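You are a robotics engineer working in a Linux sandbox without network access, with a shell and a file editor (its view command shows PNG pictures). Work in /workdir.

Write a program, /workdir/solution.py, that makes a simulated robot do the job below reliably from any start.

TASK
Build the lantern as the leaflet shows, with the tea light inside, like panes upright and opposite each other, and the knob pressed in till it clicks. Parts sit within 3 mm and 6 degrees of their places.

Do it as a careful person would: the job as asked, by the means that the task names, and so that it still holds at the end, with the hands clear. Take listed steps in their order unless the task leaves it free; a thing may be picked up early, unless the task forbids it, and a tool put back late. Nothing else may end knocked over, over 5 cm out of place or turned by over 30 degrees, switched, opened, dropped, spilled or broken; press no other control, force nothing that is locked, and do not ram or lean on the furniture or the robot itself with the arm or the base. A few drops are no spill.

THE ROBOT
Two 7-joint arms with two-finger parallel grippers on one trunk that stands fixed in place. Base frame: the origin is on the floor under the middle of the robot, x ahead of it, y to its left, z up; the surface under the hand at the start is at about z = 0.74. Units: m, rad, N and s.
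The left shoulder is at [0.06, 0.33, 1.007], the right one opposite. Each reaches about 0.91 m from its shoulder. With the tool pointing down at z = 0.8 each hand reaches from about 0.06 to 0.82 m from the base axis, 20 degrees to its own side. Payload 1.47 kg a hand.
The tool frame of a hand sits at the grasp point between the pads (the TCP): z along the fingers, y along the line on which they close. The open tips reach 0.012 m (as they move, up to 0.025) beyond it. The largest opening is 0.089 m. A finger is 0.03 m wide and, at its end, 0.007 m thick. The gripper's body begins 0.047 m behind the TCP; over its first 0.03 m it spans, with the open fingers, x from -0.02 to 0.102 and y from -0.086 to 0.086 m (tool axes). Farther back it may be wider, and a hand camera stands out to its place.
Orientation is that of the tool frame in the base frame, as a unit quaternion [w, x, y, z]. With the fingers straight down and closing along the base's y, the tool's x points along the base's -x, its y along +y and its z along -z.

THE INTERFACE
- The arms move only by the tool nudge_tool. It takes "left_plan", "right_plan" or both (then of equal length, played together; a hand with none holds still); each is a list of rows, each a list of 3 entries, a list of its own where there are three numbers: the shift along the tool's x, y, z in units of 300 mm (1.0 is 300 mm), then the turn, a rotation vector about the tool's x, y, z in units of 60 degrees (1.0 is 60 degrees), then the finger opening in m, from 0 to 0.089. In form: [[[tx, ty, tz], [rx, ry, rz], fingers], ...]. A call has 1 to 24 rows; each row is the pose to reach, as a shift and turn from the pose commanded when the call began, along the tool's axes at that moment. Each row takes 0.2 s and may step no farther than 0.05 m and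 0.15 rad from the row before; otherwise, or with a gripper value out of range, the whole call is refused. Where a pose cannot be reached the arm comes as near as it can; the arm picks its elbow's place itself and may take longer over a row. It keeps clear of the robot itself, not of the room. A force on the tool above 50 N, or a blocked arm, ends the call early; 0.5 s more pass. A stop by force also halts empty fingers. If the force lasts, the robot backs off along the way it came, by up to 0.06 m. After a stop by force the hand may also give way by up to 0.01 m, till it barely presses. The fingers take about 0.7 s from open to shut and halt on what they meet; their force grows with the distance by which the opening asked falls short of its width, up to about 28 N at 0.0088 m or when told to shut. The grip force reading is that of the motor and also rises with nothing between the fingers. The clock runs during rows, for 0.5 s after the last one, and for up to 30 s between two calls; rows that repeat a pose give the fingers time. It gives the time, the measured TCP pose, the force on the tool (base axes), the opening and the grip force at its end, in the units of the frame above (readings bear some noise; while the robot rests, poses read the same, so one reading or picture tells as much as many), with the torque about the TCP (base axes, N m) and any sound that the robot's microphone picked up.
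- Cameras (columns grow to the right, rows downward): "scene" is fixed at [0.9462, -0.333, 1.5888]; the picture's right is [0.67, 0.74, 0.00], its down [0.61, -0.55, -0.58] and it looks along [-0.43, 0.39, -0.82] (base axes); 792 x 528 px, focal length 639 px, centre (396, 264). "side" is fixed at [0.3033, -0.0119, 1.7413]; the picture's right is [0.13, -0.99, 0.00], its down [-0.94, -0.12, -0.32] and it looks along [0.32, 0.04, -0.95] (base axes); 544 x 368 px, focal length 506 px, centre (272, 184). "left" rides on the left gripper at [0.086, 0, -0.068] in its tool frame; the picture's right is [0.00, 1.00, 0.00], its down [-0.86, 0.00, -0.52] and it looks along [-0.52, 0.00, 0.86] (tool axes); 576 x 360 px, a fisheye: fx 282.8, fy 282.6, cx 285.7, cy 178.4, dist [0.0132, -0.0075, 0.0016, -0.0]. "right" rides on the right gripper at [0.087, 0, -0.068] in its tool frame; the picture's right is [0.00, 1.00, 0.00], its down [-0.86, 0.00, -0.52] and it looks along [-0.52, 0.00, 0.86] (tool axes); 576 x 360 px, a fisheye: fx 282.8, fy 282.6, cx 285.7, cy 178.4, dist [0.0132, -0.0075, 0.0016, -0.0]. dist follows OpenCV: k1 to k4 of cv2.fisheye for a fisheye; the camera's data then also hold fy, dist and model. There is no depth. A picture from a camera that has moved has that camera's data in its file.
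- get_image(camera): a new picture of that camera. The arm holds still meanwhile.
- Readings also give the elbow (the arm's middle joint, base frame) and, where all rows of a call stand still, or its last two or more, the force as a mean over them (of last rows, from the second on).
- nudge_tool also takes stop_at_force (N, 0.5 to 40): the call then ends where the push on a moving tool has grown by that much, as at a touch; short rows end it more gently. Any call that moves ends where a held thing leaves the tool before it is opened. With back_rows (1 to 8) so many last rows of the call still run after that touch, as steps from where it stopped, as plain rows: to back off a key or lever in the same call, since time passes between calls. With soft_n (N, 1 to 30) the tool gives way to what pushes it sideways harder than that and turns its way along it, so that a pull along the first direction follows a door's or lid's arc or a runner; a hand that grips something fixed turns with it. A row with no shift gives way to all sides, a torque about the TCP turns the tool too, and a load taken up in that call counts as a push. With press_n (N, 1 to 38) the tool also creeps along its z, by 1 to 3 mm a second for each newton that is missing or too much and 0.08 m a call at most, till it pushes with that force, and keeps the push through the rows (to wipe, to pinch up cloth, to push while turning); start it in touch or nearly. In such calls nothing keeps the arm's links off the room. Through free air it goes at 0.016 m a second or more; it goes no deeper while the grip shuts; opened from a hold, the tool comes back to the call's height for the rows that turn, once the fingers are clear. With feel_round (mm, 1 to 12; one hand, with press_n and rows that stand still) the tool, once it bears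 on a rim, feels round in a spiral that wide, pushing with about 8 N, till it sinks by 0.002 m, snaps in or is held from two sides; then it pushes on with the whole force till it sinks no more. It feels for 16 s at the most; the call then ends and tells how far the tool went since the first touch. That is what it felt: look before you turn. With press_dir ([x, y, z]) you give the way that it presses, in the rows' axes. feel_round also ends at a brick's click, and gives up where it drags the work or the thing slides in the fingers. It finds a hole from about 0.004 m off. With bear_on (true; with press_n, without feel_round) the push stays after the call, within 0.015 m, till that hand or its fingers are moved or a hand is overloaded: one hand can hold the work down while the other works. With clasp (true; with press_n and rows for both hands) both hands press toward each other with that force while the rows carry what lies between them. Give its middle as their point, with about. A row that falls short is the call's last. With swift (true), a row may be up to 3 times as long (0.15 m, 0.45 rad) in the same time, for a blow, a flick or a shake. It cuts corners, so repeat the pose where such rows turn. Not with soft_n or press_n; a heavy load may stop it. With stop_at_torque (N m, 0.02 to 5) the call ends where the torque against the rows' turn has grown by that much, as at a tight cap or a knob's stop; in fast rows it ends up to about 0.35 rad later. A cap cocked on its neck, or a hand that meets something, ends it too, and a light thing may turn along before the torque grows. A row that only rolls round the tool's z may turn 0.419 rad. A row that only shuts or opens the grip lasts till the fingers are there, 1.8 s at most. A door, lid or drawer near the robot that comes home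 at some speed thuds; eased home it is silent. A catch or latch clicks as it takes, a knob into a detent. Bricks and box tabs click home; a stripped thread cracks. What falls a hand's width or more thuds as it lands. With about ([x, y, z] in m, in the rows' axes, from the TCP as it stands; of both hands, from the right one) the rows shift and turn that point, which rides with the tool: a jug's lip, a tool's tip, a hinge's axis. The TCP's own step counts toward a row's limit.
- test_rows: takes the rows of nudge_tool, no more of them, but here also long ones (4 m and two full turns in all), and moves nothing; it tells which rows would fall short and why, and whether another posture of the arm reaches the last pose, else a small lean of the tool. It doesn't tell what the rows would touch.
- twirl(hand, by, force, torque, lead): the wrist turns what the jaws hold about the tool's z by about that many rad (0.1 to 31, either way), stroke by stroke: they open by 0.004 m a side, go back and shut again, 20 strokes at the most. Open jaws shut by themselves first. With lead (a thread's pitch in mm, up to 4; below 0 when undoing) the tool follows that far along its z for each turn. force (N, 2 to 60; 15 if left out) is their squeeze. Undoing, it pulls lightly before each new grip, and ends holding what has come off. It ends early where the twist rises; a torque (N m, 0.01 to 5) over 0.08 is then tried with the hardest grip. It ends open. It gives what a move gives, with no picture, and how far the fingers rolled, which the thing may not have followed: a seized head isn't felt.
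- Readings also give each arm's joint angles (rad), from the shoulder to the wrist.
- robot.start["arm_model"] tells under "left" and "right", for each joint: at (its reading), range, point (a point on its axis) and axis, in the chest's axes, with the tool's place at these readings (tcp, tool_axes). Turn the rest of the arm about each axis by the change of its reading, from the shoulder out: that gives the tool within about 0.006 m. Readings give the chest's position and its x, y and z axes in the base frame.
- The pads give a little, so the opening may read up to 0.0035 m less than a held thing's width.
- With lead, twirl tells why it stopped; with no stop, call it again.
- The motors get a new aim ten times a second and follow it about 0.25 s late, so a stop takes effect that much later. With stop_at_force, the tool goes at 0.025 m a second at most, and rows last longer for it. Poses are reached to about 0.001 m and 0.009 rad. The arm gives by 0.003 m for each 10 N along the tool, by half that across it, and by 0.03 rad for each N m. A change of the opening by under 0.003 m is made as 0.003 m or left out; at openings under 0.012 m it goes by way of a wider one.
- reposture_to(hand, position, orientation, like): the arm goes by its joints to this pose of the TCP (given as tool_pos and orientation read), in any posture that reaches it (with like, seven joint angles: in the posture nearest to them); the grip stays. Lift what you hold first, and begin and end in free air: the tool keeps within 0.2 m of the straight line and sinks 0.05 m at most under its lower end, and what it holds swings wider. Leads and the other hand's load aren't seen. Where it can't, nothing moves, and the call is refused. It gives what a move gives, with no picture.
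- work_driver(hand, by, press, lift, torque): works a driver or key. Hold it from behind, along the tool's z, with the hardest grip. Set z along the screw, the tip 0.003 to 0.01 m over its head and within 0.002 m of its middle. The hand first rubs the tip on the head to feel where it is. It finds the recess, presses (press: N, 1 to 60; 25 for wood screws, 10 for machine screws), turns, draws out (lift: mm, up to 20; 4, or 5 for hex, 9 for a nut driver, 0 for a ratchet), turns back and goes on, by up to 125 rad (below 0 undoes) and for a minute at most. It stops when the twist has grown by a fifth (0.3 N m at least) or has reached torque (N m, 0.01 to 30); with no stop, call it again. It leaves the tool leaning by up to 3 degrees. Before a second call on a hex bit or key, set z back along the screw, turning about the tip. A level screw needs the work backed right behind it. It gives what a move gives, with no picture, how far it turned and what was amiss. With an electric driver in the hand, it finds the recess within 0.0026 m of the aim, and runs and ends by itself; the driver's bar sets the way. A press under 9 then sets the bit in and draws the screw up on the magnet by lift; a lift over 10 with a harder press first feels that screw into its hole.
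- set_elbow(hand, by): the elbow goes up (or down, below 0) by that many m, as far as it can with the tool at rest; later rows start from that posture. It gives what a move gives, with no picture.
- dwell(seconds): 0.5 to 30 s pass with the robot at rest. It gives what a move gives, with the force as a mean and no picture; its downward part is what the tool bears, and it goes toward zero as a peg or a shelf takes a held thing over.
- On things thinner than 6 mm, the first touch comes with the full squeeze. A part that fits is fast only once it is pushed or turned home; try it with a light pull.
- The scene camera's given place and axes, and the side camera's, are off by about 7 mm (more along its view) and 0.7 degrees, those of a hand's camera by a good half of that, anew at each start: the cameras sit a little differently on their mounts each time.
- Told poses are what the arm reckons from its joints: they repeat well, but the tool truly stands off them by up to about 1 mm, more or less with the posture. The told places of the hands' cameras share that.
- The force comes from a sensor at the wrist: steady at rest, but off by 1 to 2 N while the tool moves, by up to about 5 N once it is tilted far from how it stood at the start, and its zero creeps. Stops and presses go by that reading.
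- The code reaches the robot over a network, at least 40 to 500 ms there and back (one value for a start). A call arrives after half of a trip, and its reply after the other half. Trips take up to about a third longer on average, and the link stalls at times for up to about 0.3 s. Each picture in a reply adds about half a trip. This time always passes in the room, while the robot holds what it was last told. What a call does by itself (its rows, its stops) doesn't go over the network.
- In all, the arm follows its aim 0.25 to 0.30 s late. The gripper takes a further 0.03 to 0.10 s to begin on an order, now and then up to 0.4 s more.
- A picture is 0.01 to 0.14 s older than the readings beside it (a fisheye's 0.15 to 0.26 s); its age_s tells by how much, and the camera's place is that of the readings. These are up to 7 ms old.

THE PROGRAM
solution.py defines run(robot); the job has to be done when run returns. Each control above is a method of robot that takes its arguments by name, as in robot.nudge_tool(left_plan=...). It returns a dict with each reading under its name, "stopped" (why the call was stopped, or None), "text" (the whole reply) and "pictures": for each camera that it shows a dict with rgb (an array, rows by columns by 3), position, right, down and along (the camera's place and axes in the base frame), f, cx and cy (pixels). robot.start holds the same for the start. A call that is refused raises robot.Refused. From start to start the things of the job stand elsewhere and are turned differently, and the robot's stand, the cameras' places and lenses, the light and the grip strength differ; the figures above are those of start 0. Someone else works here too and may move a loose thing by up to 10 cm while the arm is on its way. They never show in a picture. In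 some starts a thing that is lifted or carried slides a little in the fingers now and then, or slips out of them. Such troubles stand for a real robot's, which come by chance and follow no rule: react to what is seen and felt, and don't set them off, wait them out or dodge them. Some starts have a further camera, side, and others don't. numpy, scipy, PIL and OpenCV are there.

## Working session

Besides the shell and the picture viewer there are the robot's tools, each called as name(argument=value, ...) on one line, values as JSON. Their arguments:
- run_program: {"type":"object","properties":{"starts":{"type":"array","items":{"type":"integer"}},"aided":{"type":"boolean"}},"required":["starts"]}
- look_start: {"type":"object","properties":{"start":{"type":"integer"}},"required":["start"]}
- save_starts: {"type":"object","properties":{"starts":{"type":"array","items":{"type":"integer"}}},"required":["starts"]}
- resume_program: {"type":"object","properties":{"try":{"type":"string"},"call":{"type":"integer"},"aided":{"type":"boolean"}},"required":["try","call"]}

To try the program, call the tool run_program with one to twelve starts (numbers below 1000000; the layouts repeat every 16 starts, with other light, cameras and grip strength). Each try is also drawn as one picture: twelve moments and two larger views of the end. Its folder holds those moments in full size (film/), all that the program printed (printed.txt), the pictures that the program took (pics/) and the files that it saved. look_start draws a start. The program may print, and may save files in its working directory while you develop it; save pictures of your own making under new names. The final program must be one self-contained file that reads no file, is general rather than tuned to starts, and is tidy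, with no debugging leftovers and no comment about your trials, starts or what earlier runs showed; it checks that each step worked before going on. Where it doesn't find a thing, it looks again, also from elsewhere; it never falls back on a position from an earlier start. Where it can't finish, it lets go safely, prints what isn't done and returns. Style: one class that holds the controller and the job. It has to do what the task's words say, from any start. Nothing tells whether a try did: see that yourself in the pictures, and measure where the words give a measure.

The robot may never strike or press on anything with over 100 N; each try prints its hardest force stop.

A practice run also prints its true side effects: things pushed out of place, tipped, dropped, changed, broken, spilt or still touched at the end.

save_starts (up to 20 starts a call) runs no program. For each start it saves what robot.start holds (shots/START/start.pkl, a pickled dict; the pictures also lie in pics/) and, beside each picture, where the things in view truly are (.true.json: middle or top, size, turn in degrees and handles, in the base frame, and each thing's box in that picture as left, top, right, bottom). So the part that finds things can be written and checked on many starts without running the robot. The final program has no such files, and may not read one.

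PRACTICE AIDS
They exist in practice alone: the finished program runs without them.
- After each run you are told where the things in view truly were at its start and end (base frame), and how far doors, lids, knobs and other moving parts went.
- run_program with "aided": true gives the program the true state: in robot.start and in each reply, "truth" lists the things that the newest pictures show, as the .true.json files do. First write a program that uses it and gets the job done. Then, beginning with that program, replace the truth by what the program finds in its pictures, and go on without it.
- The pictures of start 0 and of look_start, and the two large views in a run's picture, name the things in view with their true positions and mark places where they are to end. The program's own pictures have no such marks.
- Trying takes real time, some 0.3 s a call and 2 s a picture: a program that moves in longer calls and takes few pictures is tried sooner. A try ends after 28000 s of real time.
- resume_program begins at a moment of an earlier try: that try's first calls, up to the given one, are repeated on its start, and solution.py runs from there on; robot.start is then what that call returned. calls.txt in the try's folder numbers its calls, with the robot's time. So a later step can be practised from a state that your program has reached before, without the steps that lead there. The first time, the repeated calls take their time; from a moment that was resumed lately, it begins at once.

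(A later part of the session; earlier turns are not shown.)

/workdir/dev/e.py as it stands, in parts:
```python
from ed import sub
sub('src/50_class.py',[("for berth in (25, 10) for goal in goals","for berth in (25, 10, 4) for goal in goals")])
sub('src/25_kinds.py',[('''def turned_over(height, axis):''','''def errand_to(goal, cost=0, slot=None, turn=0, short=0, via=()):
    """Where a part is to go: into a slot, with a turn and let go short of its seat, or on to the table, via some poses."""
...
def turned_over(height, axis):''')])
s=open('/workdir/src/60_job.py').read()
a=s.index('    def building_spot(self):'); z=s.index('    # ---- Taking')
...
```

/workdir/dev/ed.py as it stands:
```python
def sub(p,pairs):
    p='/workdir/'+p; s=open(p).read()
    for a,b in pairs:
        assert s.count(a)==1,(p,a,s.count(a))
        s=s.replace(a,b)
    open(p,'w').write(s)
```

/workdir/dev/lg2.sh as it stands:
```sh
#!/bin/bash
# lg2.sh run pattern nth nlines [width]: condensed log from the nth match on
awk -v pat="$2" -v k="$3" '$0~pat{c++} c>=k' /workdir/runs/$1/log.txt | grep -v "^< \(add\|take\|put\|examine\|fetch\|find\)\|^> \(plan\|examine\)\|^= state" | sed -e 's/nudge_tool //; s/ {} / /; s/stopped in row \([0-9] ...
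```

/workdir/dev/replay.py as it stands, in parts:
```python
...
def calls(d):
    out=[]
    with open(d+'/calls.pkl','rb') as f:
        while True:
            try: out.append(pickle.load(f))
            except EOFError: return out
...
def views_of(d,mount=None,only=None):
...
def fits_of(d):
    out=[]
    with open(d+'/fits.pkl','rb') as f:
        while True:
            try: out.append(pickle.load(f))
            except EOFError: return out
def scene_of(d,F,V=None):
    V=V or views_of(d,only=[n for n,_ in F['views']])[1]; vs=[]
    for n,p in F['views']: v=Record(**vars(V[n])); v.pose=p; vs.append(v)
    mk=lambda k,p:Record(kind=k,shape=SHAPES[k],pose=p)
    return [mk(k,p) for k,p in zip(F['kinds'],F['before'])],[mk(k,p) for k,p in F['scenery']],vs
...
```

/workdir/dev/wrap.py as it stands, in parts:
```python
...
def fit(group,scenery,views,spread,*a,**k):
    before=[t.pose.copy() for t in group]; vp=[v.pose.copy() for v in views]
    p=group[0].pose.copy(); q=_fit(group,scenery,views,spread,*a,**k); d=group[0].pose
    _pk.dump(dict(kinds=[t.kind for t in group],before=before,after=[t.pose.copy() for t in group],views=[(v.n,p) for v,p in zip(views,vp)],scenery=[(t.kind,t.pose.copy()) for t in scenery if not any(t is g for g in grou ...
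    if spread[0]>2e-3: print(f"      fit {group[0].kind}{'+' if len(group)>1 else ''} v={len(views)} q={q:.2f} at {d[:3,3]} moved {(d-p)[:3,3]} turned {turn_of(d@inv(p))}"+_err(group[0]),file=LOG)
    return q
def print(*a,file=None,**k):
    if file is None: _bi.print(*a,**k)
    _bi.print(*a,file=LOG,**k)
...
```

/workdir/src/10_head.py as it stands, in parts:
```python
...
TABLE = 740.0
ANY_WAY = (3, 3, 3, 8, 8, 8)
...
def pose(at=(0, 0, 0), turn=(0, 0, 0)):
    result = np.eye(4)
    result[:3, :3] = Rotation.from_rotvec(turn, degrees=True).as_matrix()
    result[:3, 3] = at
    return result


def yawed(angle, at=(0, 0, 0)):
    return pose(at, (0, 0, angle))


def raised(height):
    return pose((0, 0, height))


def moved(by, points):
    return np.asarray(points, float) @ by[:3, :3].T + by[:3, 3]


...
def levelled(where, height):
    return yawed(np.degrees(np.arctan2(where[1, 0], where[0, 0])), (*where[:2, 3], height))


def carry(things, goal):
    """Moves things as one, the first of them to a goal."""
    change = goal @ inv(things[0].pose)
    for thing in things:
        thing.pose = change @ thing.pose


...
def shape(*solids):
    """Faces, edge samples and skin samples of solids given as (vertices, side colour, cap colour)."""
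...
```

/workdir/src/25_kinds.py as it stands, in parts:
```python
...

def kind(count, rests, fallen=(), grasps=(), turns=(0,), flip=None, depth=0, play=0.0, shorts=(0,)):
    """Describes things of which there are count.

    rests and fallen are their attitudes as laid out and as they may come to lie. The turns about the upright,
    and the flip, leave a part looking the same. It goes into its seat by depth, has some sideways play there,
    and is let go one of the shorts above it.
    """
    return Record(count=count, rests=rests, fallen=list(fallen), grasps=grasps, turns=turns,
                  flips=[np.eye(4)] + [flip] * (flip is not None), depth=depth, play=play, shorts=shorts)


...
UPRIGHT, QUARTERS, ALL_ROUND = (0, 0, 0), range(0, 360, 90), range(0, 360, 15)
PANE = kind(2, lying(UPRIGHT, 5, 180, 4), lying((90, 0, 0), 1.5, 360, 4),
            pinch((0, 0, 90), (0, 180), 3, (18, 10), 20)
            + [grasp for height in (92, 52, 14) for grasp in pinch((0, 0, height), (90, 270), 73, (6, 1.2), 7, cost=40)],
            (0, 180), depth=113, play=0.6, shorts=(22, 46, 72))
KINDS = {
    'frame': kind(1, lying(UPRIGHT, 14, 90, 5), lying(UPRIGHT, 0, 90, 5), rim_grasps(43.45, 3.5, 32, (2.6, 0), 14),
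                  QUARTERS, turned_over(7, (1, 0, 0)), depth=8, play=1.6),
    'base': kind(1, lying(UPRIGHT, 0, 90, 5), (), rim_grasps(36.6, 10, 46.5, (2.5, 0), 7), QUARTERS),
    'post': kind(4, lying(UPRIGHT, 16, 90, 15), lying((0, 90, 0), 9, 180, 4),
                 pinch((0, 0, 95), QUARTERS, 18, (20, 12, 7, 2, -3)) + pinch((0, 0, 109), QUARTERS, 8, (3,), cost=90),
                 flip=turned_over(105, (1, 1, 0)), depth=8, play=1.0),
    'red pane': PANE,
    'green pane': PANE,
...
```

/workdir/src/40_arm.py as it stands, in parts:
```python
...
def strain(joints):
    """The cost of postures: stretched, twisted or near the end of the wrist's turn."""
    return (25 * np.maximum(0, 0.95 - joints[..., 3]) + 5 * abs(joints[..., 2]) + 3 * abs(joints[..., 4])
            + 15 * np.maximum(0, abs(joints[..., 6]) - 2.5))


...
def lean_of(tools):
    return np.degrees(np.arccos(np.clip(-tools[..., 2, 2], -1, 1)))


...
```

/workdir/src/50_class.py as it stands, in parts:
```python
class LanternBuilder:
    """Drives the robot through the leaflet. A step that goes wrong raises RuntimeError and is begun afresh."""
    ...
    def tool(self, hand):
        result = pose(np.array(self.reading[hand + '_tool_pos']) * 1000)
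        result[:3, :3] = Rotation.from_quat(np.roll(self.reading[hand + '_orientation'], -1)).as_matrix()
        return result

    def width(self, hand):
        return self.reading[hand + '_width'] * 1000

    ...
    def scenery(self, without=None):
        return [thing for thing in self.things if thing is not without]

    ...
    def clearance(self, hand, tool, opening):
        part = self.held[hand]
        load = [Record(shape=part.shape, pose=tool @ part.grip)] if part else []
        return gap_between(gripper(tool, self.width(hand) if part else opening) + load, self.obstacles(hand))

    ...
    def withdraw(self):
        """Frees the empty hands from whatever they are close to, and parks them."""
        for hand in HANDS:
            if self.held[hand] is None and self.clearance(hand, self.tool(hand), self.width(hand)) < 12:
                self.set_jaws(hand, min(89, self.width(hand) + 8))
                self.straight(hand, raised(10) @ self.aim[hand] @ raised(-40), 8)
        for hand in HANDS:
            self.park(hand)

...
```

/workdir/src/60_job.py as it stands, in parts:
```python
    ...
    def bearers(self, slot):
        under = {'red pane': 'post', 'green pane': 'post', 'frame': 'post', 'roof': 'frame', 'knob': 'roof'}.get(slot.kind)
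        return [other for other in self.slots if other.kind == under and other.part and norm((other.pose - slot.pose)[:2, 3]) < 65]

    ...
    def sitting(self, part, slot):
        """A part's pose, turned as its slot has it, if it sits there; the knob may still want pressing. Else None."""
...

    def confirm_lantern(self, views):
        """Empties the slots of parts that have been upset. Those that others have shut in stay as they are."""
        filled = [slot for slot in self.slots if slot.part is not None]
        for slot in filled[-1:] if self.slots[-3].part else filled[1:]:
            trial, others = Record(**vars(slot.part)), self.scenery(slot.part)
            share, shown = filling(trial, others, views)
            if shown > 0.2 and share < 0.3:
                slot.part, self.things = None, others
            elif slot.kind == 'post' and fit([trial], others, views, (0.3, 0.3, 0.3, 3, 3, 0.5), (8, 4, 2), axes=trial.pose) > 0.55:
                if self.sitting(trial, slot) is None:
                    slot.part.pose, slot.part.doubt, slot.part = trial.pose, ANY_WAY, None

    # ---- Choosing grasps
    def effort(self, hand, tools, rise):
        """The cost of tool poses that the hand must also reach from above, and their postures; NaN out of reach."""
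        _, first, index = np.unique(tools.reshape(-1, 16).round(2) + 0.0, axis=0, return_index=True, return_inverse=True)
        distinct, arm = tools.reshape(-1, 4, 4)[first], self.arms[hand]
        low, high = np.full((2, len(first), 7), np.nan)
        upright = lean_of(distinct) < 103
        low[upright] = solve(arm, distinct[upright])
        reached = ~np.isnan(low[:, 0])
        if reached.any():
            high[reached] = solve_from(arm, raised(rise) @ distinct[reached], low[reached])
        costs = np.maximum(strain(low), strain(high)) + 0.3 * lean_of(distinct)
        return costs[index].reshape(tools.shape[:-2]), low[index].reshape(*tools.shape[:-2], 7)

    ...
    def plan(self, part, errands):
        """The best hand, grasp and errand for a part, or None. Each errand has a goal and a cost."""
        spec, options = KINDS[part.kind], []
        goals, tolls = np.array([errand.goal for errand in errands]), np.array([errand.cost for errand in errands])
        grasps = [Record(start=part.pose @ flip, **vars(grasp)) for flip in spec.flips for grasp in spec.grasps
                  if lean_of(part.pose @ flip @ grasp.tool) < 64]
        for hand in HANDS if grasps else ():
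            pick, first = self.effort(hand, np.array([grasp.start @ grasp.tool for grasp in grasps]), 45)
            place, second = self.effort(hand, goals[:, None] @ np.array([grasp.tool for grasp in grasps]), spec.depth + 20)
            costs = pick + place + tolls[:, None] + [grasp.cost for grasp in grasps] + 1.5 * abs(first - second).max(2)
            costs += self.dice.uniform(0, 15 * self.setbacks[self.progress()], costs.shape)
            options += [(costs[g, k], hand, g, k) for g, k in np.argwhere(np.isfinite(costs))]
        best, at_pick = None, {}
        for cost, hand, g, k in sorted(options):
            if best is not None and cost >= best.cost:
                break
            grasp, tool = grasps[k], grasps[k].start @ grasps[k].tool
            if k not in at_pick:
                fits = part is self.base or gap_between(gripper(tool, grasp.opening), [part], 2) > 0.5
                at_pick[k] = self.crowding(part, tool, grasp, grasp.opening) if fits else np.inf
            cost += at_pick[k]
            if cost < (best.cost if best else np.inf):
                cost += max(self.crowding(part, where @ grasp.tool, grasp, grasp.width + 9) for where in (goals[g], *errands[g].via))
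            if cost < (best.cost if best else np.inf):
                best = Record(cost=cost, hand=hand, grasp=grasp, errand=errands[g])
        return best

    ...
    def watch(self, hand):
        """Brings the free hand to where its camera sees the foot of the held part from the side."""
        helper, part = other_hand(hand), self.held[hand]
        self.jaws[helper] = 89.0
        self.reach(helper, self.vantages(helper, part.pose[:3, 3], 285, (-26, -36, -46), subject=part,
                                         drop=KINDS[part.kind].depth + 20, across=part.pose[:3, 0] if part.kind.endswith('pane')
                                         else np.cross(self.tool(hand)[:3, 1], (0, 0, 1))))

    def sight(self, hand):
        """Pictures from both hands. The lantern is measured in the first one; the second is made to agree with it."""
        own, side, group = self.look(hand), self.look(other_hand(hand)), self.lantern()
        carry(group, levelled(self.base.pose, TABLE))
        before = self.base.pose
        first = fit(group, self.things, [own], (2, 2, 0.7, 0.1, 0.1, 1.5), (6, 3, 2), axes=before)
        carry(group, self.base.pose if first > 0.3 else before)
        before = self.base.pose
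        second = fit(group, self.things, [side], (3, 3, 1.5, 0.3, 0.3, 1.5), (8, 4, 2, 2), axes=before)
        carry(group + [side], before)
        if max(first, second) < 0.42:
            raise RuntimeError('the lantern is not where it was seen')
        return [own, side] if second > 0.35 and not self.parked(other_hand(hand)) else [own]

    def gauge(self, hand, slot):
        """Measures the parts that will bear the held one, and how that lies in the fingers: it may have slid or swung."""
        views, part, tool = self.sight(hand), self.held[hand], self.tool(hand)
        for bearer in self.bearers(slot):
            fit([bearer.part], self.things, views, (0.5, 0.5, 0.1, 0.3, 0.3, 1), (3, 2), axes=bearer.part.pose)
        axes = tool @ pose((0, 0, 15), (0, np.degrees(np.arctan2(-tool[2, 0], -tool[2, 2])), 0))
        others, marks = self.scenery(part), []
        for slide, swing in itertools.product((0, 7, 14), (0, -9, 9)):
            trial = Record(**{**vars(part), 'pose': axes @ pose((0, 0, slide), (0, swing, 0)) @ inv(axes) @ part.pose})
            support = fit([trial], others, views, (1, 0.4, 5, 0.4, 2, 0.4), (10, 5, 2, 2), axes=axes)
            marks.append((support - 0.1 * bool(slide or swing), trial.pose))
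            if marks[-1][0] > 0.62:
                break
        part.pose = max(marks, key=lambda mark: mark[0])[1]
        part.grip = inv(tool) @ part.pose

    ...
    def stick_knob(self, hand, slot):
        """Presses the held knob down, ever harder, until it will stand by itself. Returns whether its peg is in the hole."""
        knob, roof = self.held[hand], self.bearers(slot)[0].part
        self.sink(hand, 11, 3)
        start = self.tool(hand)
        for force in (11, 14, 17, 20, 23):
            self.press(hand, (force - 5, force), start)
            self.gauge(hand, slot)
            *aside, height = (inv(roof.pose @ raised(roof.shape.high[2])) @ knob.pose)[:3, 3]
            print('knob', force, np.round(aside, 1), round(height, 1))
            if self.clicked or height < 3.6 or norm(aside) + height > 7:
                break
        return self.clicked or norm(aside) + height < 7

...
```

```bash
cd /workdir/dev && python - <<'E'
from ed import sub
sub('src/25_kinds.py',[
("def kind(count, rests, fallen=(), grasps=(), turns=(0,), flip=None, depth=0, play=0.0, shorts=(0,)):",
 "def kind(count, rests, fallen=(), grasps=(), turns=(0,), flip=None, depth=0, play=0.0, shorts=(0,), sag=0):"),
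("""    and is let go one of the shorts above it.
""","""    and is let go one of the shorts above it. A long part can slide down in the fingers by sag and still be held.
"""),
("depth=depth, play=play, shorts=shorts)","depth=depth, play=play, shorts=shorts, sag=sag)"),
("(0, 180), 3, (18, 10), 20)","(0, 180), 3, (36, 18, 10), 20)"),
("shorts=(22, 46, 72))","shorts=(22, 46, 72), sag=20)"),
("QUARTERS, 18, (20, 12, 7, 2, -3))","QUARTERS, 18, (35, 20, 12, 7, 2, -3))"),
("depth=8, play=1.0),\n    'red","depth=8, play=1.0, sag=20),\n    'red"),
])
sub('src/50_class.py',[
("load = [Record(shape=part.shape, pose=tool @ part.grip)] if part else []",
 "load = [Record(shape=part.shape, pose=raised(-sag) @ tool @ part.grip) for sag in {0, KINDS[part.kind].sag}] if part else []"),
("if self.held[hand] is None and self.clearance(hand, self.tool(hand), self.width(hand)) < 12:",
 "if self.held[hand] is None and (self.jaws[hand] == 0 or self.clearance(hand, self.tool(hand), self.width(hand)) < 12):"),
])
sub('src/60_job.py',[
("""            elif slot.kind == 'post' and fit([trial], others, views, (0.3, 0.3, 0.3, 3, 3, 0.5), (8, 4, 2), axes=trial.pose) > 0.55:
                if self.sitting(trial, slot) is None:
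                    slot.part.pose, slot.part.doubt, slot.part = trial.pose, ANY_WAY, None
""","""            elif slot.kind == 'post':
                trial.pose = self.leaning(slot.part, views)
                if self.sitting(trial, slot) is None:
                    slot.part.pose, slot.part.doubt, slot.part = trial.pose, ANY_WAY, None
            elif slot.kind.endswith('pane') and len(self.bearers(slot)) < 2:
                slot.part.doubt, slot.part = ANY_WAY, None
"""),
("""    def confirm_lantern(self, views):""",'''    def leaning(self, post, views):
        """The pose of a post in its mortise, tilted as the views show it."""
        marks = [(0.5, post.pose)]
        for turn in (UPRIGHT, (5, 0, 0), (-5, 0, 0), (0, 5, 0), (0, -5, 0)):
            trial = Record(shape=post.shape, pose=post.pose @ pose(turn=turn))
            support = fit([trial], self.scenery(post), views, (0.3, 0.3, 0.3, 3, 3, 0.5), (8, 4, 2), axes=trial.pose)
            marks.append((support - 0.05 * any(turn), trial.pose))
        return max(marks, key=lambda mark: mark[0])[1]

    def confirm_lantern(self, views):'''),
("costs = np.maximum(strain(low), strain(high)) + 0.3 * lean_of(distinct)",
 "costs = np.maximum(strain(low), strain(high)) + 0.3 * lean_of(distinct) + 25 * np.maximum(0, -distinct[:, 2, 0])"),
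("np.array([grasp.tool for grasp in grasps]), spec.depth + 20)","np.array([grasp.tool for grasp in grasps]), spec.depth + spec.sag + 20)"),
("drop=KINDS[part.kind].depth + 20, across","drop=KINDS[part.kind].depth + KINDS[part.kind].sag + 20, across"),
('''        """Pictures from both hands. The lantern is measured in the first one; the second is made to agree with it."""''',
 '''        """Pictures from both hands. The lantern is measured in the first one that shows it well; the other is made to agree."""'''),
("""        carry(group, self.base.pose if first > 0.3 else before)
        before = self.base.pose
        second = fit(group, self.things, [side], (3, 3, 1.5, 0.3, 0.3, 1.5), (8, 4, 2, 2), axes=before)
        carry(group + [side], before)
""","""        carry(group, self.base.pose if first > 0.55 else before)
        before = self.base.pose
        second = fit(group, self.things, [side], (3, 3, 1.5, 0.3, 0.3, 1.5), (8, 4, 2, 2), axes=before)
        carry(group + [side], before if first > 0.55 or second < 0.42 else levelled(self.base.pose, TABLE))
"""),
("itertools.product((0, 7, 14), (0, -9, 9)):","itertools.product(range(0, 19 + KINDS[part.kind].sag, 9), (0, -9, 9)):"),
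("(1, 0.4, 5, 0.4, 2, 0.4), (10, 5, 2, 2)","(1, 0.4, 5, 0.4, 2, 0.01), (10, 5, 2, 2)"),
("if marks[-1][0] > 0.62:","if marks[-1][0] > 0.8:"),
("            print('knob', force, np.round(aside, 1), round(height, 1))\n",""),
])
E
cat > lean.py <<'E'
# post tilt after each pane release: multi-start fit against truth
from replay import *
for d in sys.argv[1:]:
    d='/workdir/runs/'+d; F=[f for f in fits_of(d) if f['kinds']==['post'] and tuple(f['spread'])==(0.3,0.3,0.3,3,3,0.5) and len(f['views'])<=2]
    V=views_of(d,only={n for f in F for n,_ in f['views']})[1]; b=LanternBuilder.__new__(LanternBuilder); rows=[]
    for f in F:
        g,sc,vs=scene_of(d,f,V); b.things=g+sc; P=b.leaning(g[0],vs); mid=moved(P,g[0].shape.middle)
        c=[t for v in vs for t in v.truth or [] if t['name']=='grooved post']
        if not c: continue
        t=min(c,key=lambda t:norm(np.array(t['centre'])*1000-mid)); tl=min(t['tilt'],180-t['tilt'])
        if norm(np.array(t['centre'])*1000-mid)>20: continue
        tilt=lambda P:np.degrees(np.arccos(min(1,P[2,2])))
        rows.append((f['n'],tl,tilt(P),tilt(f['after'][0]),f['q'],tilt(g[0].pose)))
    R=np.array(rows); ok=R[:,1]<2
    print(d[-11:],len(R),'upright: max est',R[ok,2].max().round(1),'p90',np.percentile(R[ok,2],90).round(1),'| others (n,true,new,old,q,before)',R[~ok|(R[:,2]>2)][:8].round(1).tolist(),flush=True)
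E
export OMP_NUM_THREADS=1; python lean.py 024_start72 024_start78 024_start73 024_start74 024_start75 & python lean.py 022_start69 024_start76 024_start77 024_start79; wait
```

```text
024_start72 17 upright: max est 0.9 p90 0.5 | others (n,true,new,old,q,before) [[250.0, 7.0, 7.1, 0.5, 0.6, 0.3]]
022_start69 26 upright: max est 0.7 p90 0.4 | others (n,true,new,old,q,before) []
024_start78 16 upright: max est 0.6 p90 0.4 | others (n,true,new,old,q,before) [[616.0, 10.0, 9.7, 1.4, 0.5, 0.6]]
024_start76 26 upright: max est 0.6 p90 0.4 | others (n,true,new,old,q,before) []
024_start73 26 upright: max est 0.6 p90 0.3 | others (n,true,new,old,q,before) [[205.0, 7.0, 6.9, 1.5, 0.3, 0.1]]
024_start77 25 upright: max est 0.9 p90 0.5 | others (n,true,new,old,q,before) []
024_start74 26 upright: max est 0.8 p90 0.6 | others (n,true,new,old,q,before) []
024_start79 26 upright: max est 0.7 p90 0.4 | others (n,true,new,old,q,before) [[283.0, 7.0, 5.8, 5.7, 0.5, 0.2]]
024_start75 26 upright: max est 0.5 p90 0.3 | others (n,true,new,old,q,before) []
```

```bash
cd /workdir/dev && python - <<'E'
from replay import *
for d,ns in (('022_start69',(268,285,292,304)),('024_start73',(195,205,215,232)),('024_start79',(270,283,300))):
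    C=calls('/workdir/runs/'+d)
    for n0 in ns:
        n=next(n for n in range(n0,n0+40) if C[n][0]=='get_image'); T=C[n][2]['truth']; 
        B=[t for t in T if t['name']=='lantern base']
        if not B: continue
        P=inv(yawed(B[0]['yaw'],np.array(B[0]['centre'])*1000*(1,1,0)))
        print(d,n,' | '.join(f"{t['name'].split()[0][:5]} {moved(P,np.array(t['centre'])*1000).round(0)} t{t['tilt']} y{t['yaw']-B[0]['yaw']:.0f}" for t in T if norm(moved(P,np.array(t['centre'])*1000)[:2])<90 and t is not B[0]))
E
cd ..; grep -n "^> put\|Setback\|^placed" runs/024_start73/log.txt | head -24 | cut -c1-80 | tr '\n' ';'; grep -n "^#205 \|^#283 " runs/024_start7[39]/log.txt
```

```text
022_start69 268 groov [-42. -41. 806.] t0 y0 | groov [-41.  42. 806.] t0 y-89 | groov [ 42. -42. 806.] t0 y90 | groov [ 42.  41. 806.] t0 y180 | batte [  1.   0. 765.] t0 y-107 | red [-42.   1. 806.] t0 y89 | green [ -1. -42. 806.] t0 y-1 | red [ 42.   0. 806.] t0 y90 | green [ -0.  42. 938.] t0 y-1
022_start69 291 groov [-42. -41. 806.] t0 y0 | groov [-41.  42. 806.] t0 y-89 | groov [ 42. -42. 806.] t0 y90 | groov [ 42.  41. 806.] t0 y179 | batte [  1.   0. 765.] t0 y-107 | red [-42.   1. 806.] t0 y89 | green [ -1. -42. 806.] t0 y-1 | red [ 42.   0. 806.] t0 y90 | green [  1.  42. 806.] t0 y-1 | top [  1.  -1. 891.] t0 y-90
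022_start69 292 groov [-42. -41. 806.] t0 y0 | groov [-41.  42. 806.] t0 y-89 | groov [ 42. -42. 806.] t0 y90 | groov [ 42.  41. 806.] t0 y179 | batte [  1.   0. 765.] t0 y-107 | red [-42.   1. 806.] t0 y89 | green [ -1. -42. 806.] t0 y-1 | red [ 42.   0. 806.] t0 y90 | green [  1.  42. 806.] t0 y-1 | top [  1.  -1. 891.] t0 y-90
022_start69 304 groov [-42. -41. 806.] t0 y0 | groov [-41.  42. 806.] t0 y-89 | groov [ 42. -42. 806.] t0 y91 | groov [ 43.  42. 806.] t0 y180 | batte [  1.   0. 765.] t0 y-107 | red [-42.   1. 806.] t0 y89 | green [  0. -42. 806.] t0 y0 | red [ 42.   0. 806.] t0 y89 | green [  1.  41. 806.] t0 y0 | top [  3.   2. 876.] t0 y-88
024_start73 204 groov [ 42. -41. 806.] t0 y90 | groov [-50.  42. 807.] t7 y270 | groov [ 43.  43. 806.] t0 y181 | groov [-41. -42. 806.] t0 y1 | batte [  0.   0. 765.] t0 y111 | red [ -0.  43. 806.] t0 y180
024_start73 205 groov [ 42. -41. 806.] t0 y90 | groov [-50.  42. 807.] t7 y270 | groov [ 43.  43. 806.] t0 y181 | groov [-41. -42. 806.] t0 y1 | batte [  0.   0. 765.] t0 y111 | red [ -0.  43. 806.] t0 y180
024_start73 220 groov [ 42. -41. 806.] t0 y90 | groov [-50.  42. 807.] t7 y270 | groov [ 43.  43. 806.] t0 y181 | groov [-41. -42. 806.] t0 y1 | batte [  0.   0. 765.] t0 y111 | red [ -0.  43. 806.] t0 y180 | red [  2. -42. 938.] t0 y180
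024_start73 233 groov [ 43. -42. 806.] t0 y90 | groov [-42.  42. 806.] t0 y270 | groov [ 43.  43. 806.] t0 y181 | groov [-41. -42. 806.] t0 y-1 | batte [  0.   0. 765.] t0 y111 | red [ -0.  43. 806.] t0 y180 | red [  1. -42. 806.] t0 y180
024_start79 270 groov [-42.  43. 806.] t0 y-90 | groov [ 43.  42. 806.] t0 y-180 | groov [-42. -41. 806.] t0 y1 | groov [ 42. -42. 806.] t0 y90 | batte [  1.   3. 770.] t17 y-248 | red [-42.   1. 806.] t0 y-90 | red [ 44.   1. 937.] t0 y-90
024_start79 283 groov [-42.  43. 806.] t0 y-90 | groov [ 43.  42. 806.] t0 y-181 | groov [-42. -41. 806.] t0 y1 | groov [ 43. -50. 807.] t7 y90 | batte [  1.   3. 770.] t17 y-248 | red [-42.   1. 806.] t0 y-90 | red [ 43.  -0. 806.] t0 y-90
024_start79 300 groov [-42.  43. 806.] t0 y-90 | groov [ 43.  42. 806.] t0 y-181 | groov [-42. -41. 806.] t0 y1 | groov [ 43. -50. 807.] t7 y90 | batte [  1.   3. 770.] t17 y-248 | red [-42.   1. 806.] t0 y-90 | green [  0.  43. 931.] t0 y0 | red [ 43.  -0. 806.] t0 y-90
158:> put ['left', 'tea light'];189:placed tea light 0.8 [ 0.7  0.4 -0.7];219:> put ['left', 'post'];240:placed post 0.91 [-0.3 -0.  -1.4];268:> put ['left', 'post'];290:placed post 0.96 [ 0.2  0.5 -0.3];319:> put ['left', 'post'];340:placed post 0.9 [-0.1 -0.1  0.8];369:> put ['left', 'post'];389:placed post 0.95 [-0.5  0.6 -0.1];421:> put ['right', 'red pane'];446:placed red pane 0.71 [-1.3 -1.1  0.5];476:> put ['right', 'red pane'];497:placed red pane 0.56 [0.5 1.  0.3];527:> put ['right', 'green pane'];552:placed green pane 0.89 [ 0.3 -0.4  0.2];583:> put ['right', 'green pane'];605:placed green pane 0.75 [1.  0.2 0.3];635:> put ['left', 'frame'];661:placed frame 0.74 [ 0.4 -0.9  0.1];687:> put ['right', 'roof'];708:placed roof 0.92 [ 1.3 -0.4 -0.6];738:> put ['left', 'knob'];815:placed knob 0.8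 [ 1.2 -0.6  3. ];runs/024_start73/log.txt:442:#205 pic left
runs/024_start73/log.txt:616:#283 pic left
runs/024_start79/log.txt:439:#205 t=487.0 nudge_tool left n=3 {} p=[746.1 413.8 910.1] w=33.9 F=[0.3, 0.1, 0.2]  
runs/024_start79/log.txt:585:#283 pic left
```

```bash
cd /workdir && dev/lg2.sh 024_start73 "> put ..red pane" 1 24 175; echo; dev/lg2.sh 024_start79 "> put ..red pane" 2 22 175; grep -h "^< plan" runs/024_start73/log.txt | sed -n 6p; grep -h "^< plan" runs/024_start79/log.txt | sed -n 6,12p
```

```text
< plan 1.3s ('right', 23, 3, 0, 22, 2, 0)
< plan 0.5s ('left', 5, 18, 0, 0, 0, 0)
< plan 1.2s ('left', 30, 3, 180, 22, 10, 10)
< plan 0.6s ('right', 30, 3, 180, 22, 10, 10)
< plan 1.1s ('right', 27, 3, 180, 22, 1, 0)
< plan 0.7s ('right', 24, 3, 180, 22, 1, 0)
< plan 0.2s ('left', 1, 32, 0, 0, 0, 0)
< plan 0.2s ('left', 2, 32, 90, 0, 0, 0)
```

```bash
cd /workdir && dev/lg2.sh 024_start73 "> put .*red pane" 1 24 175; echo; dev/lg2.sh 024_start79 "> put .*red pane" 2 22 175
```

```text
> put ['right', 'red pane']
#191 right n=14 p=[553.3 -110.4 983.2] w=2.7 F=[0.0, -0.8, -0.6] 
#192 left n=19 p=[525.5 48.8 994.9] w=88.8 F=[-0.5, -0.2, 0.5] 
#193 #194  fit base+ v=1 q=0.91 at [551.78 -68.06 739.41] ERR [-0.23 -0.07 -0.57] yaw 0.5 tilt 0.1/0
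 fit base+ v=1 q=0.91 at [551.64 -68.68 739.44] ERR [-0.35 -0.68 -0.53] yaw -0.0 tilt 0.1/0
 fit post v=2 q=0.92 at [511.77 -111.39 753.06] ERR [0.48 0.48 -0.44] yaw 0.4 tilt 0.3/0
 fit post v=2 q=0.90 at [595.68 -108.49 754.24] ERR [0.55 0.43 0.74] yaw 0.2 tilt 0.2/0
 fit red pane v=2 q=0.84 at [552.73 -110.95 884.99] ERR [-0.19 0.25 -0.01] yaw -0.0 tilt 0.2/0
#195 right n=5 p=[553.5 -110. 967.4] w=2.7 F=[0.0, -0.9, -0.5] 
#196 right n=4 p=[553.5 -110. 967.5] w=2.7 F=[0.1, -1.2, -0.4] 
#197 right n=4 p=[553.7 -110. 967.4] w=2.7 F=[0.2, -1.0, -0.6] 
#198 right n=4 p=[553.7 -109.9 967.2] w=2.7 F=[0.0, -1.0, -0.7] 
#199 right n=4 p=[553.7 -109.9 967.5] w=2.7 F=[0.0, -1.0, -0.7] 
#200 right n=24 {saf4} p=[552.8 -110.2 887.9] w=2.7 F=[0.0, -1.0, -0.6] 
#201 right n=12 {saf4} p=[552.9 -109.9 872.3] w=2.7 F=[0.0, -1.0, -0.6] 
height -1.2
#202 right n=3 p=[553. -109.9 872.6] w=12.8 F=[-0.1, -1.1, -0.3] 
#203 right n=7 p=[552.9 -110.2 912.5] w=12.8 F=[0.3, -1.2, -0.5] 
#204 #205  fit base+ v=1 q=0.70 at [551.61 -68.06 740.02] ERR [-0.39 -0.06 0.05] yaw 0.7 tilt 0.0/0
 fit base+ v=1 q=0.73 at [551.77 -68.59 739.39] ERR [-0.23 -0.62 -0.58] yaw -0.0 tilt 0.2/0
 fit red pane v=2 q=0.71 at [552.31 -111.19 754.52] ERR [-0.65 1.36 0.48] yaw -2.4 tilt 2.1/0
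placed red pane 0.71 [-1.3 -1.1 0.5]
 fit post v=2 q=0.82 at [511.35 -111.49 754.02] ERR [0.15 0.37 0.52] yaw 0.2 tilt 0.3/0
 fit post v=2 q=0.28 at [596.1 -109.27 755.13] ERR [-5.55 -1.59 0.61] yaw 1.0 tilt 1.5/7

> put ['right', 'red pane']
#268 right n=14 p=[480.8 139.9 982.3] w=2.7 F=[-0.3, -0.2, -0.3] 
#269 left n=13 p=[367.4 337.8 1017.5] w=88.8 F=[0.2, 0.1, 0.2] 
#270 #271  fit base+ v=1 q=0.83 at [479.55 95.74 738.56] ERR [-0.46 -0.25 -1.41] yaw -0.1 tilt 0.1/0
 fit base+ v=1 q=0.86 at [480.58 95.76 739.06] ERR [0.57 -0.22 -0.91] yaw -0.6 tilt 0.2/0
 fit post v=2 q=0.92 at [523.52 135.93 752.45] ERR [0.29 -0.99 -1.05] yaw 1.0 tilt 0.3/0
 fit post v=2 q=0.75 at [438.64 139.59 752.62] ERR [-1.46 -0.29 -0.88] yaw 0.5 tilt 0.2/0
 fit red pane v=2 q=0.90 at [480.18 139.11 884.84] ERR [-0.45 -0.55 -0.16] yaw -0.4 tilt 0.6/0
#272 right n=5 p=[480.6 138.5 965.] w=2.7 F=[-0.5, 0.0, -0.3] 
#273 right n=4 p=[480.4 137.5 965.4] w=2.7 F=[-0.3, -0.2, -0.4] 
#274 right n=4 p=[479.9 137.7 965.2] w=2.7 F=[-0.5, -0.3, -0.1] 
#275 right n=4 p=[480.8 138.3 965.9] w=2.7 F=[-0.5, 0.0, -0.2] 
#276 right n=4 p=[480.9 138.2 966.1] w=2.7 F=[-0.5, -0.1, -0.2] 
#277 right n=4 p=[480.4 137.1 965.8] w=2.7 F=[-0.6, -0.4, 0.0] 
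#278 right n=24 {saf4} p=[480.6 137.5 886.6] w=2.7 F=[-0.5, -0.1, -0.1] 
#279 right n=12 {saf4} p=[480.4 137.7 870.9] w=2.7 F=[-0.2, -0.1, -0.3] 
height -0.8
#280 right n=3 p=[480.3 137.7 870.8] w=12.9 F=[-0.6, 0.0, 0.3] 
#281 right n=6 p=[473.2 137.8 910.2] w=12.9 F=[-0.3, -0.1, 0.1] 
#282 #283  fit base+ v=1 q=0.58 at [479.19 95.56 738.41] ERR [-0.81 -0.43 -1.57] yaw -0.4 tilt 0.1/0
 fit base+ v=1 q=0.69 at [480.91 94.05 738.01] ERR [0.92 -1.93 -1.96] yaw -0.6 tilt 0.2/0
 fit red pane v=2 q=0.60 at [480.17 137.86 752.67] ERR [-1.24 -0.94 -1.33] yaw -0.2 tilt 0.7/0
```

```bash
cd /workdir && dev/lg2.sh 022_start69 "> put .*frame" 1 32 150; for r in 73 74 75 76 77 79; do dev/lg2.sh 024_start$r "> put .*frame" 1 11 150 | grep fit | sed -e 's/.*fit //; s/at \[[^]]*\] //; s/v=[12] //; s/ tilt.*//' | tr '\n' ';'; echo; done
```

```text
> put ['left', 'frame']
#288 left n=14 p=[563.8 27.1 912.6] w=32.8 F=[-0.1, -0.5, -0.7] 
#289 right n=24 p=[374.6 -318.9 1029.9] w=88.8 F=[0.5, -0.2, -0.2] 
#290 right n=23 p=[360.3 31.8 994.6] w=88.8 F=[0.9, 0.1, 0.4] 
#291 #292  fit base+ v=1 q=0.40 at [523.54 34.49 740.] ERR [3.55 1.48 0.02] yaw 0.9 tilt 0.1/0
 fit base+ v=1 q=0.88 at [520.45 32.53 739.87] ERR [0.41 -0.47 -0.11] yaw -0.4 tilt 0.3/0
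 fit post v=2 q=0.67 at [561.59 -12.08 753.93] ERR [4.32 1.96 0.43] yaw 0.9 tilt 0.3/0
 fit post v=2 q=0.39 at [569.97 71.52 754.39] ERR [2.95 2.44 0.89] yaw 2.2 tilt 0.1/0
 fit post v=2 q=0.82 at [487.14 80.5 754.13] ERR [2.57 0.4 0.62] yaw 0.5 tilt 0.6/0
 fit post v=2 q=0.84 at [476.87 -3.32 754.14] ERR [2.74 0.11 0.62] yaw 1.4 tilt 1.3/0
 fit frame v=2 q=0.66 at [521.73 32.29 887.69] ERR [0.77 0.27 0.19] yaw -0.5 tilt 0.7/0
#293 left n=5 p=[564.6 30.2 896.] w=32.8 F=[-0.4, -0.6, -0.6] 
#294 left n=14 {saf8} p=[565.5 29.7 891.3] w=33.2 F=[-0.3, -0.3, -0.7] STOP10
height 6.7
#295 left n=2 p=[565. 30.2 898.7] w=33.2 F=[-0.4, -0.4, -0.9] 
#296 #297  fit base+ v=1 q=0.47 at [524.71 35.03 740.24] ERR [4.71 2.03 0.26] yaw 1.7 tilt 0.0/0
 fit base+ v=1 q=0.81 at [520.07 32.73 740.32] ERR [0.04 -0.28 0.34] yaw -0.3 tilt 0.3/0
 fit post v=2 q=0.00 at [563.45 -10.94 754.23] ERR [6.14 3.14 0.73] yaw 0.8 tilt 0.3/0
 fit post v=2 q=0.49 at [570.6 73.34 754.62] ERR [2.69 4.56 1.12] yaw 2.0 tilt 0.3/0
 fit post v=2 q=0.85 at [487.64 80.51 754.3] ERR [2.75 0.36 0.79] yaw 0.6 tilt 1.0/0
 fit post v=2 q=0.86 at [479.02 -3.73 754.4] ERR [4.93 -0.39 0.89] yaw 1.9 tilt 1.2/0
 fit frame v=2 q=0.55 at [523.13 34.13 874.82] ERR [1.25 0.23 1.31] yaw -0.5 tilt 2.7/3
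 fit frame v=2 q=0.54 at [523.11 34.11 874.78] ERR [1.24 0.22 1.28] yaw -0.5 tilt 2.8/3
 fit frame v=2 q=0.53 at [523.02 34.17 874.83] ERR [1.14 0.27 1.33] yaw -0.4 tilt 2.6/3
 fit frame v=2 q=0.36 at [522.6 34.52 872.77] ERR [0.65 0.48 -0.73] yaw -0.1 tilt 1.1/3
 fit frame v=2 q=0.57 at [523.56 35.73 875.03] ERR [1.68 1.92 1.52] yaw 0.5 tilt 3.6/3
 fit frame v=2 q=0.36 at [523.14 34.53 872.7] ERR [1.19 0.47 -0.81] yaw -0.1 tilt 1.3/3
 fit frame v=2 q=0.10 at [523.65 33.35 863.62] ERR [1.65 -0.72 -9.88] yaw -0.7 tilt 1.0/3
 fit frame v=2 q=0.13 at [524.39 33.18 862.41] ERR [2.4 -0.42 -11.11] yaw -1.0 tilt 6.6/3
 fit frame v=2 q=0.31 at [522.85 34.74 871.06] ERR [0.88 0.59 -2.44] yaw -0.1 tilt 2.5/3
#298 left n=2 p=[564.3 30.8 895.6] w=33.2 F=[-0.7, -0.8, -0.7] 
#299 left n=4 p=[565.8 31.8 895.5] w=33.2 F=[-0.4, -0.3, -0.7] 
base+ q=0.58 ERR [-0.7 -0.6 -0.3] yaw 0.4;base+ q=0.76 ERR [-0.02 0.4 -0.43] yaw 0.0;post q=0.88 ERR [-0.48 -0.11 -0.] yaw 0.2;post q=0.72 ERR [0.19 -0.55 0.79] yaw 1.7;post q=0.39 ERR [-0. 0. -1.24] yaw -3.1;post q=0.00 ERR [-0.55 0.02 0.18] yaw -0.1;frame q=0.80 ERR [-0.49 0.06 0.27] yaw -0.3;
base+ q=0.92 ERR [-0.06 0.38 -1.21] yaw -0.3;base+ q=0.87 ERR [0.43 -0.11 -0.74] yaw -0.2;post q=0.89 ERR [-0.4 0.6 -1.17] yaw -0.7;post q=0.89 ERR [-0.09 0.47 -0.3] yaw -0.2;post q=0.69 ERR [-0.12 0.19 -0.3] yaw -0.6;post q=0.93 ERR [-0.36 0.9 -0.93] yaw -88.5;frame q=0.76 ERR [-0.51 0.27 0.13] yaw -0.1;
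base+ q=0.93 ERR [2.09 1.15 1.64] yaw -0.7;base+ q=0.83 ERR [-0.15 0.08 -0.24] yaw -0.7;post q=0.91 ERR [2.02 0.58 2.31] yaw -0.3;post q=0.63 ERR [1.47 1.51 2.08] yaw -0.5;post q=0.00 ERR [1.87 0.7 2.33] yaw -1.6;post q=0.89 ERR [1.29 1.73 2.8] yaw -1.4;frame q=0.74 ERR [1.4 1.82 1.79] yaw -0.3;
base+ q=0.76 ERR [0.74 0.06 -0.82] yaw 0.1;base+ q=0.83 ERR [1.01 2.85 -2.13] yaw 0.8;post q=0.81 ERR [0.36 0.03 0.24] yaw -0.6;post q=0.65 ERR [0.49 -0.27 0.1] yaw 0.9;post q=0.60 ERR [0.18 -0.76 0.51] yaw -0.9;post q=0.88 ERR [-0.31 0.22 0.38] yaw -3.2;frame q=0.76 ERR [0.2 0.1 0.75] yaw 0.5;
base+ q=0.87 ERR [1.21 0.15 0.52] yaw 0.8;base+ q=0.80 ERR [0.95 -0.8 -1.59] yaw 0.7;post q=0.53 ERR [0.57 -0.66 0.84] yaw -0.5;post q=0.79 ERR [0.44 -0.36 1.48] yaw 0.4;post q=0.79 ERR [1. 0.11 1.48] yaw 1.2;post q=0.85 ERR [0.57 -0.45 1.2] yaw 2.3;frame q=0.75 ERR [1.02 -0.32 1.88] yaw -0.0;
base+ q=0.64 ERR [-0.61 0.06 -1.23] yaw 0.0;base+ q=0.88 ERR [0.17 0.24 -2.08] yaw 0.0;post q=0.89 ERR [-1.24 -0.58 -0.25] yaw -0.1;post q=0.67 ERR [-0.25 -0.19 -0.53] yaw -1.7;post q=0.58 ERR [0.45 0.8 -0.92] yaw 1.1;post q=0.84 ERR [-1.55 -0.41 -0.57] yaw -0.6;frame q=0.79 ERR [-0.53 -0.25 0.11] yaw -0.3;
```

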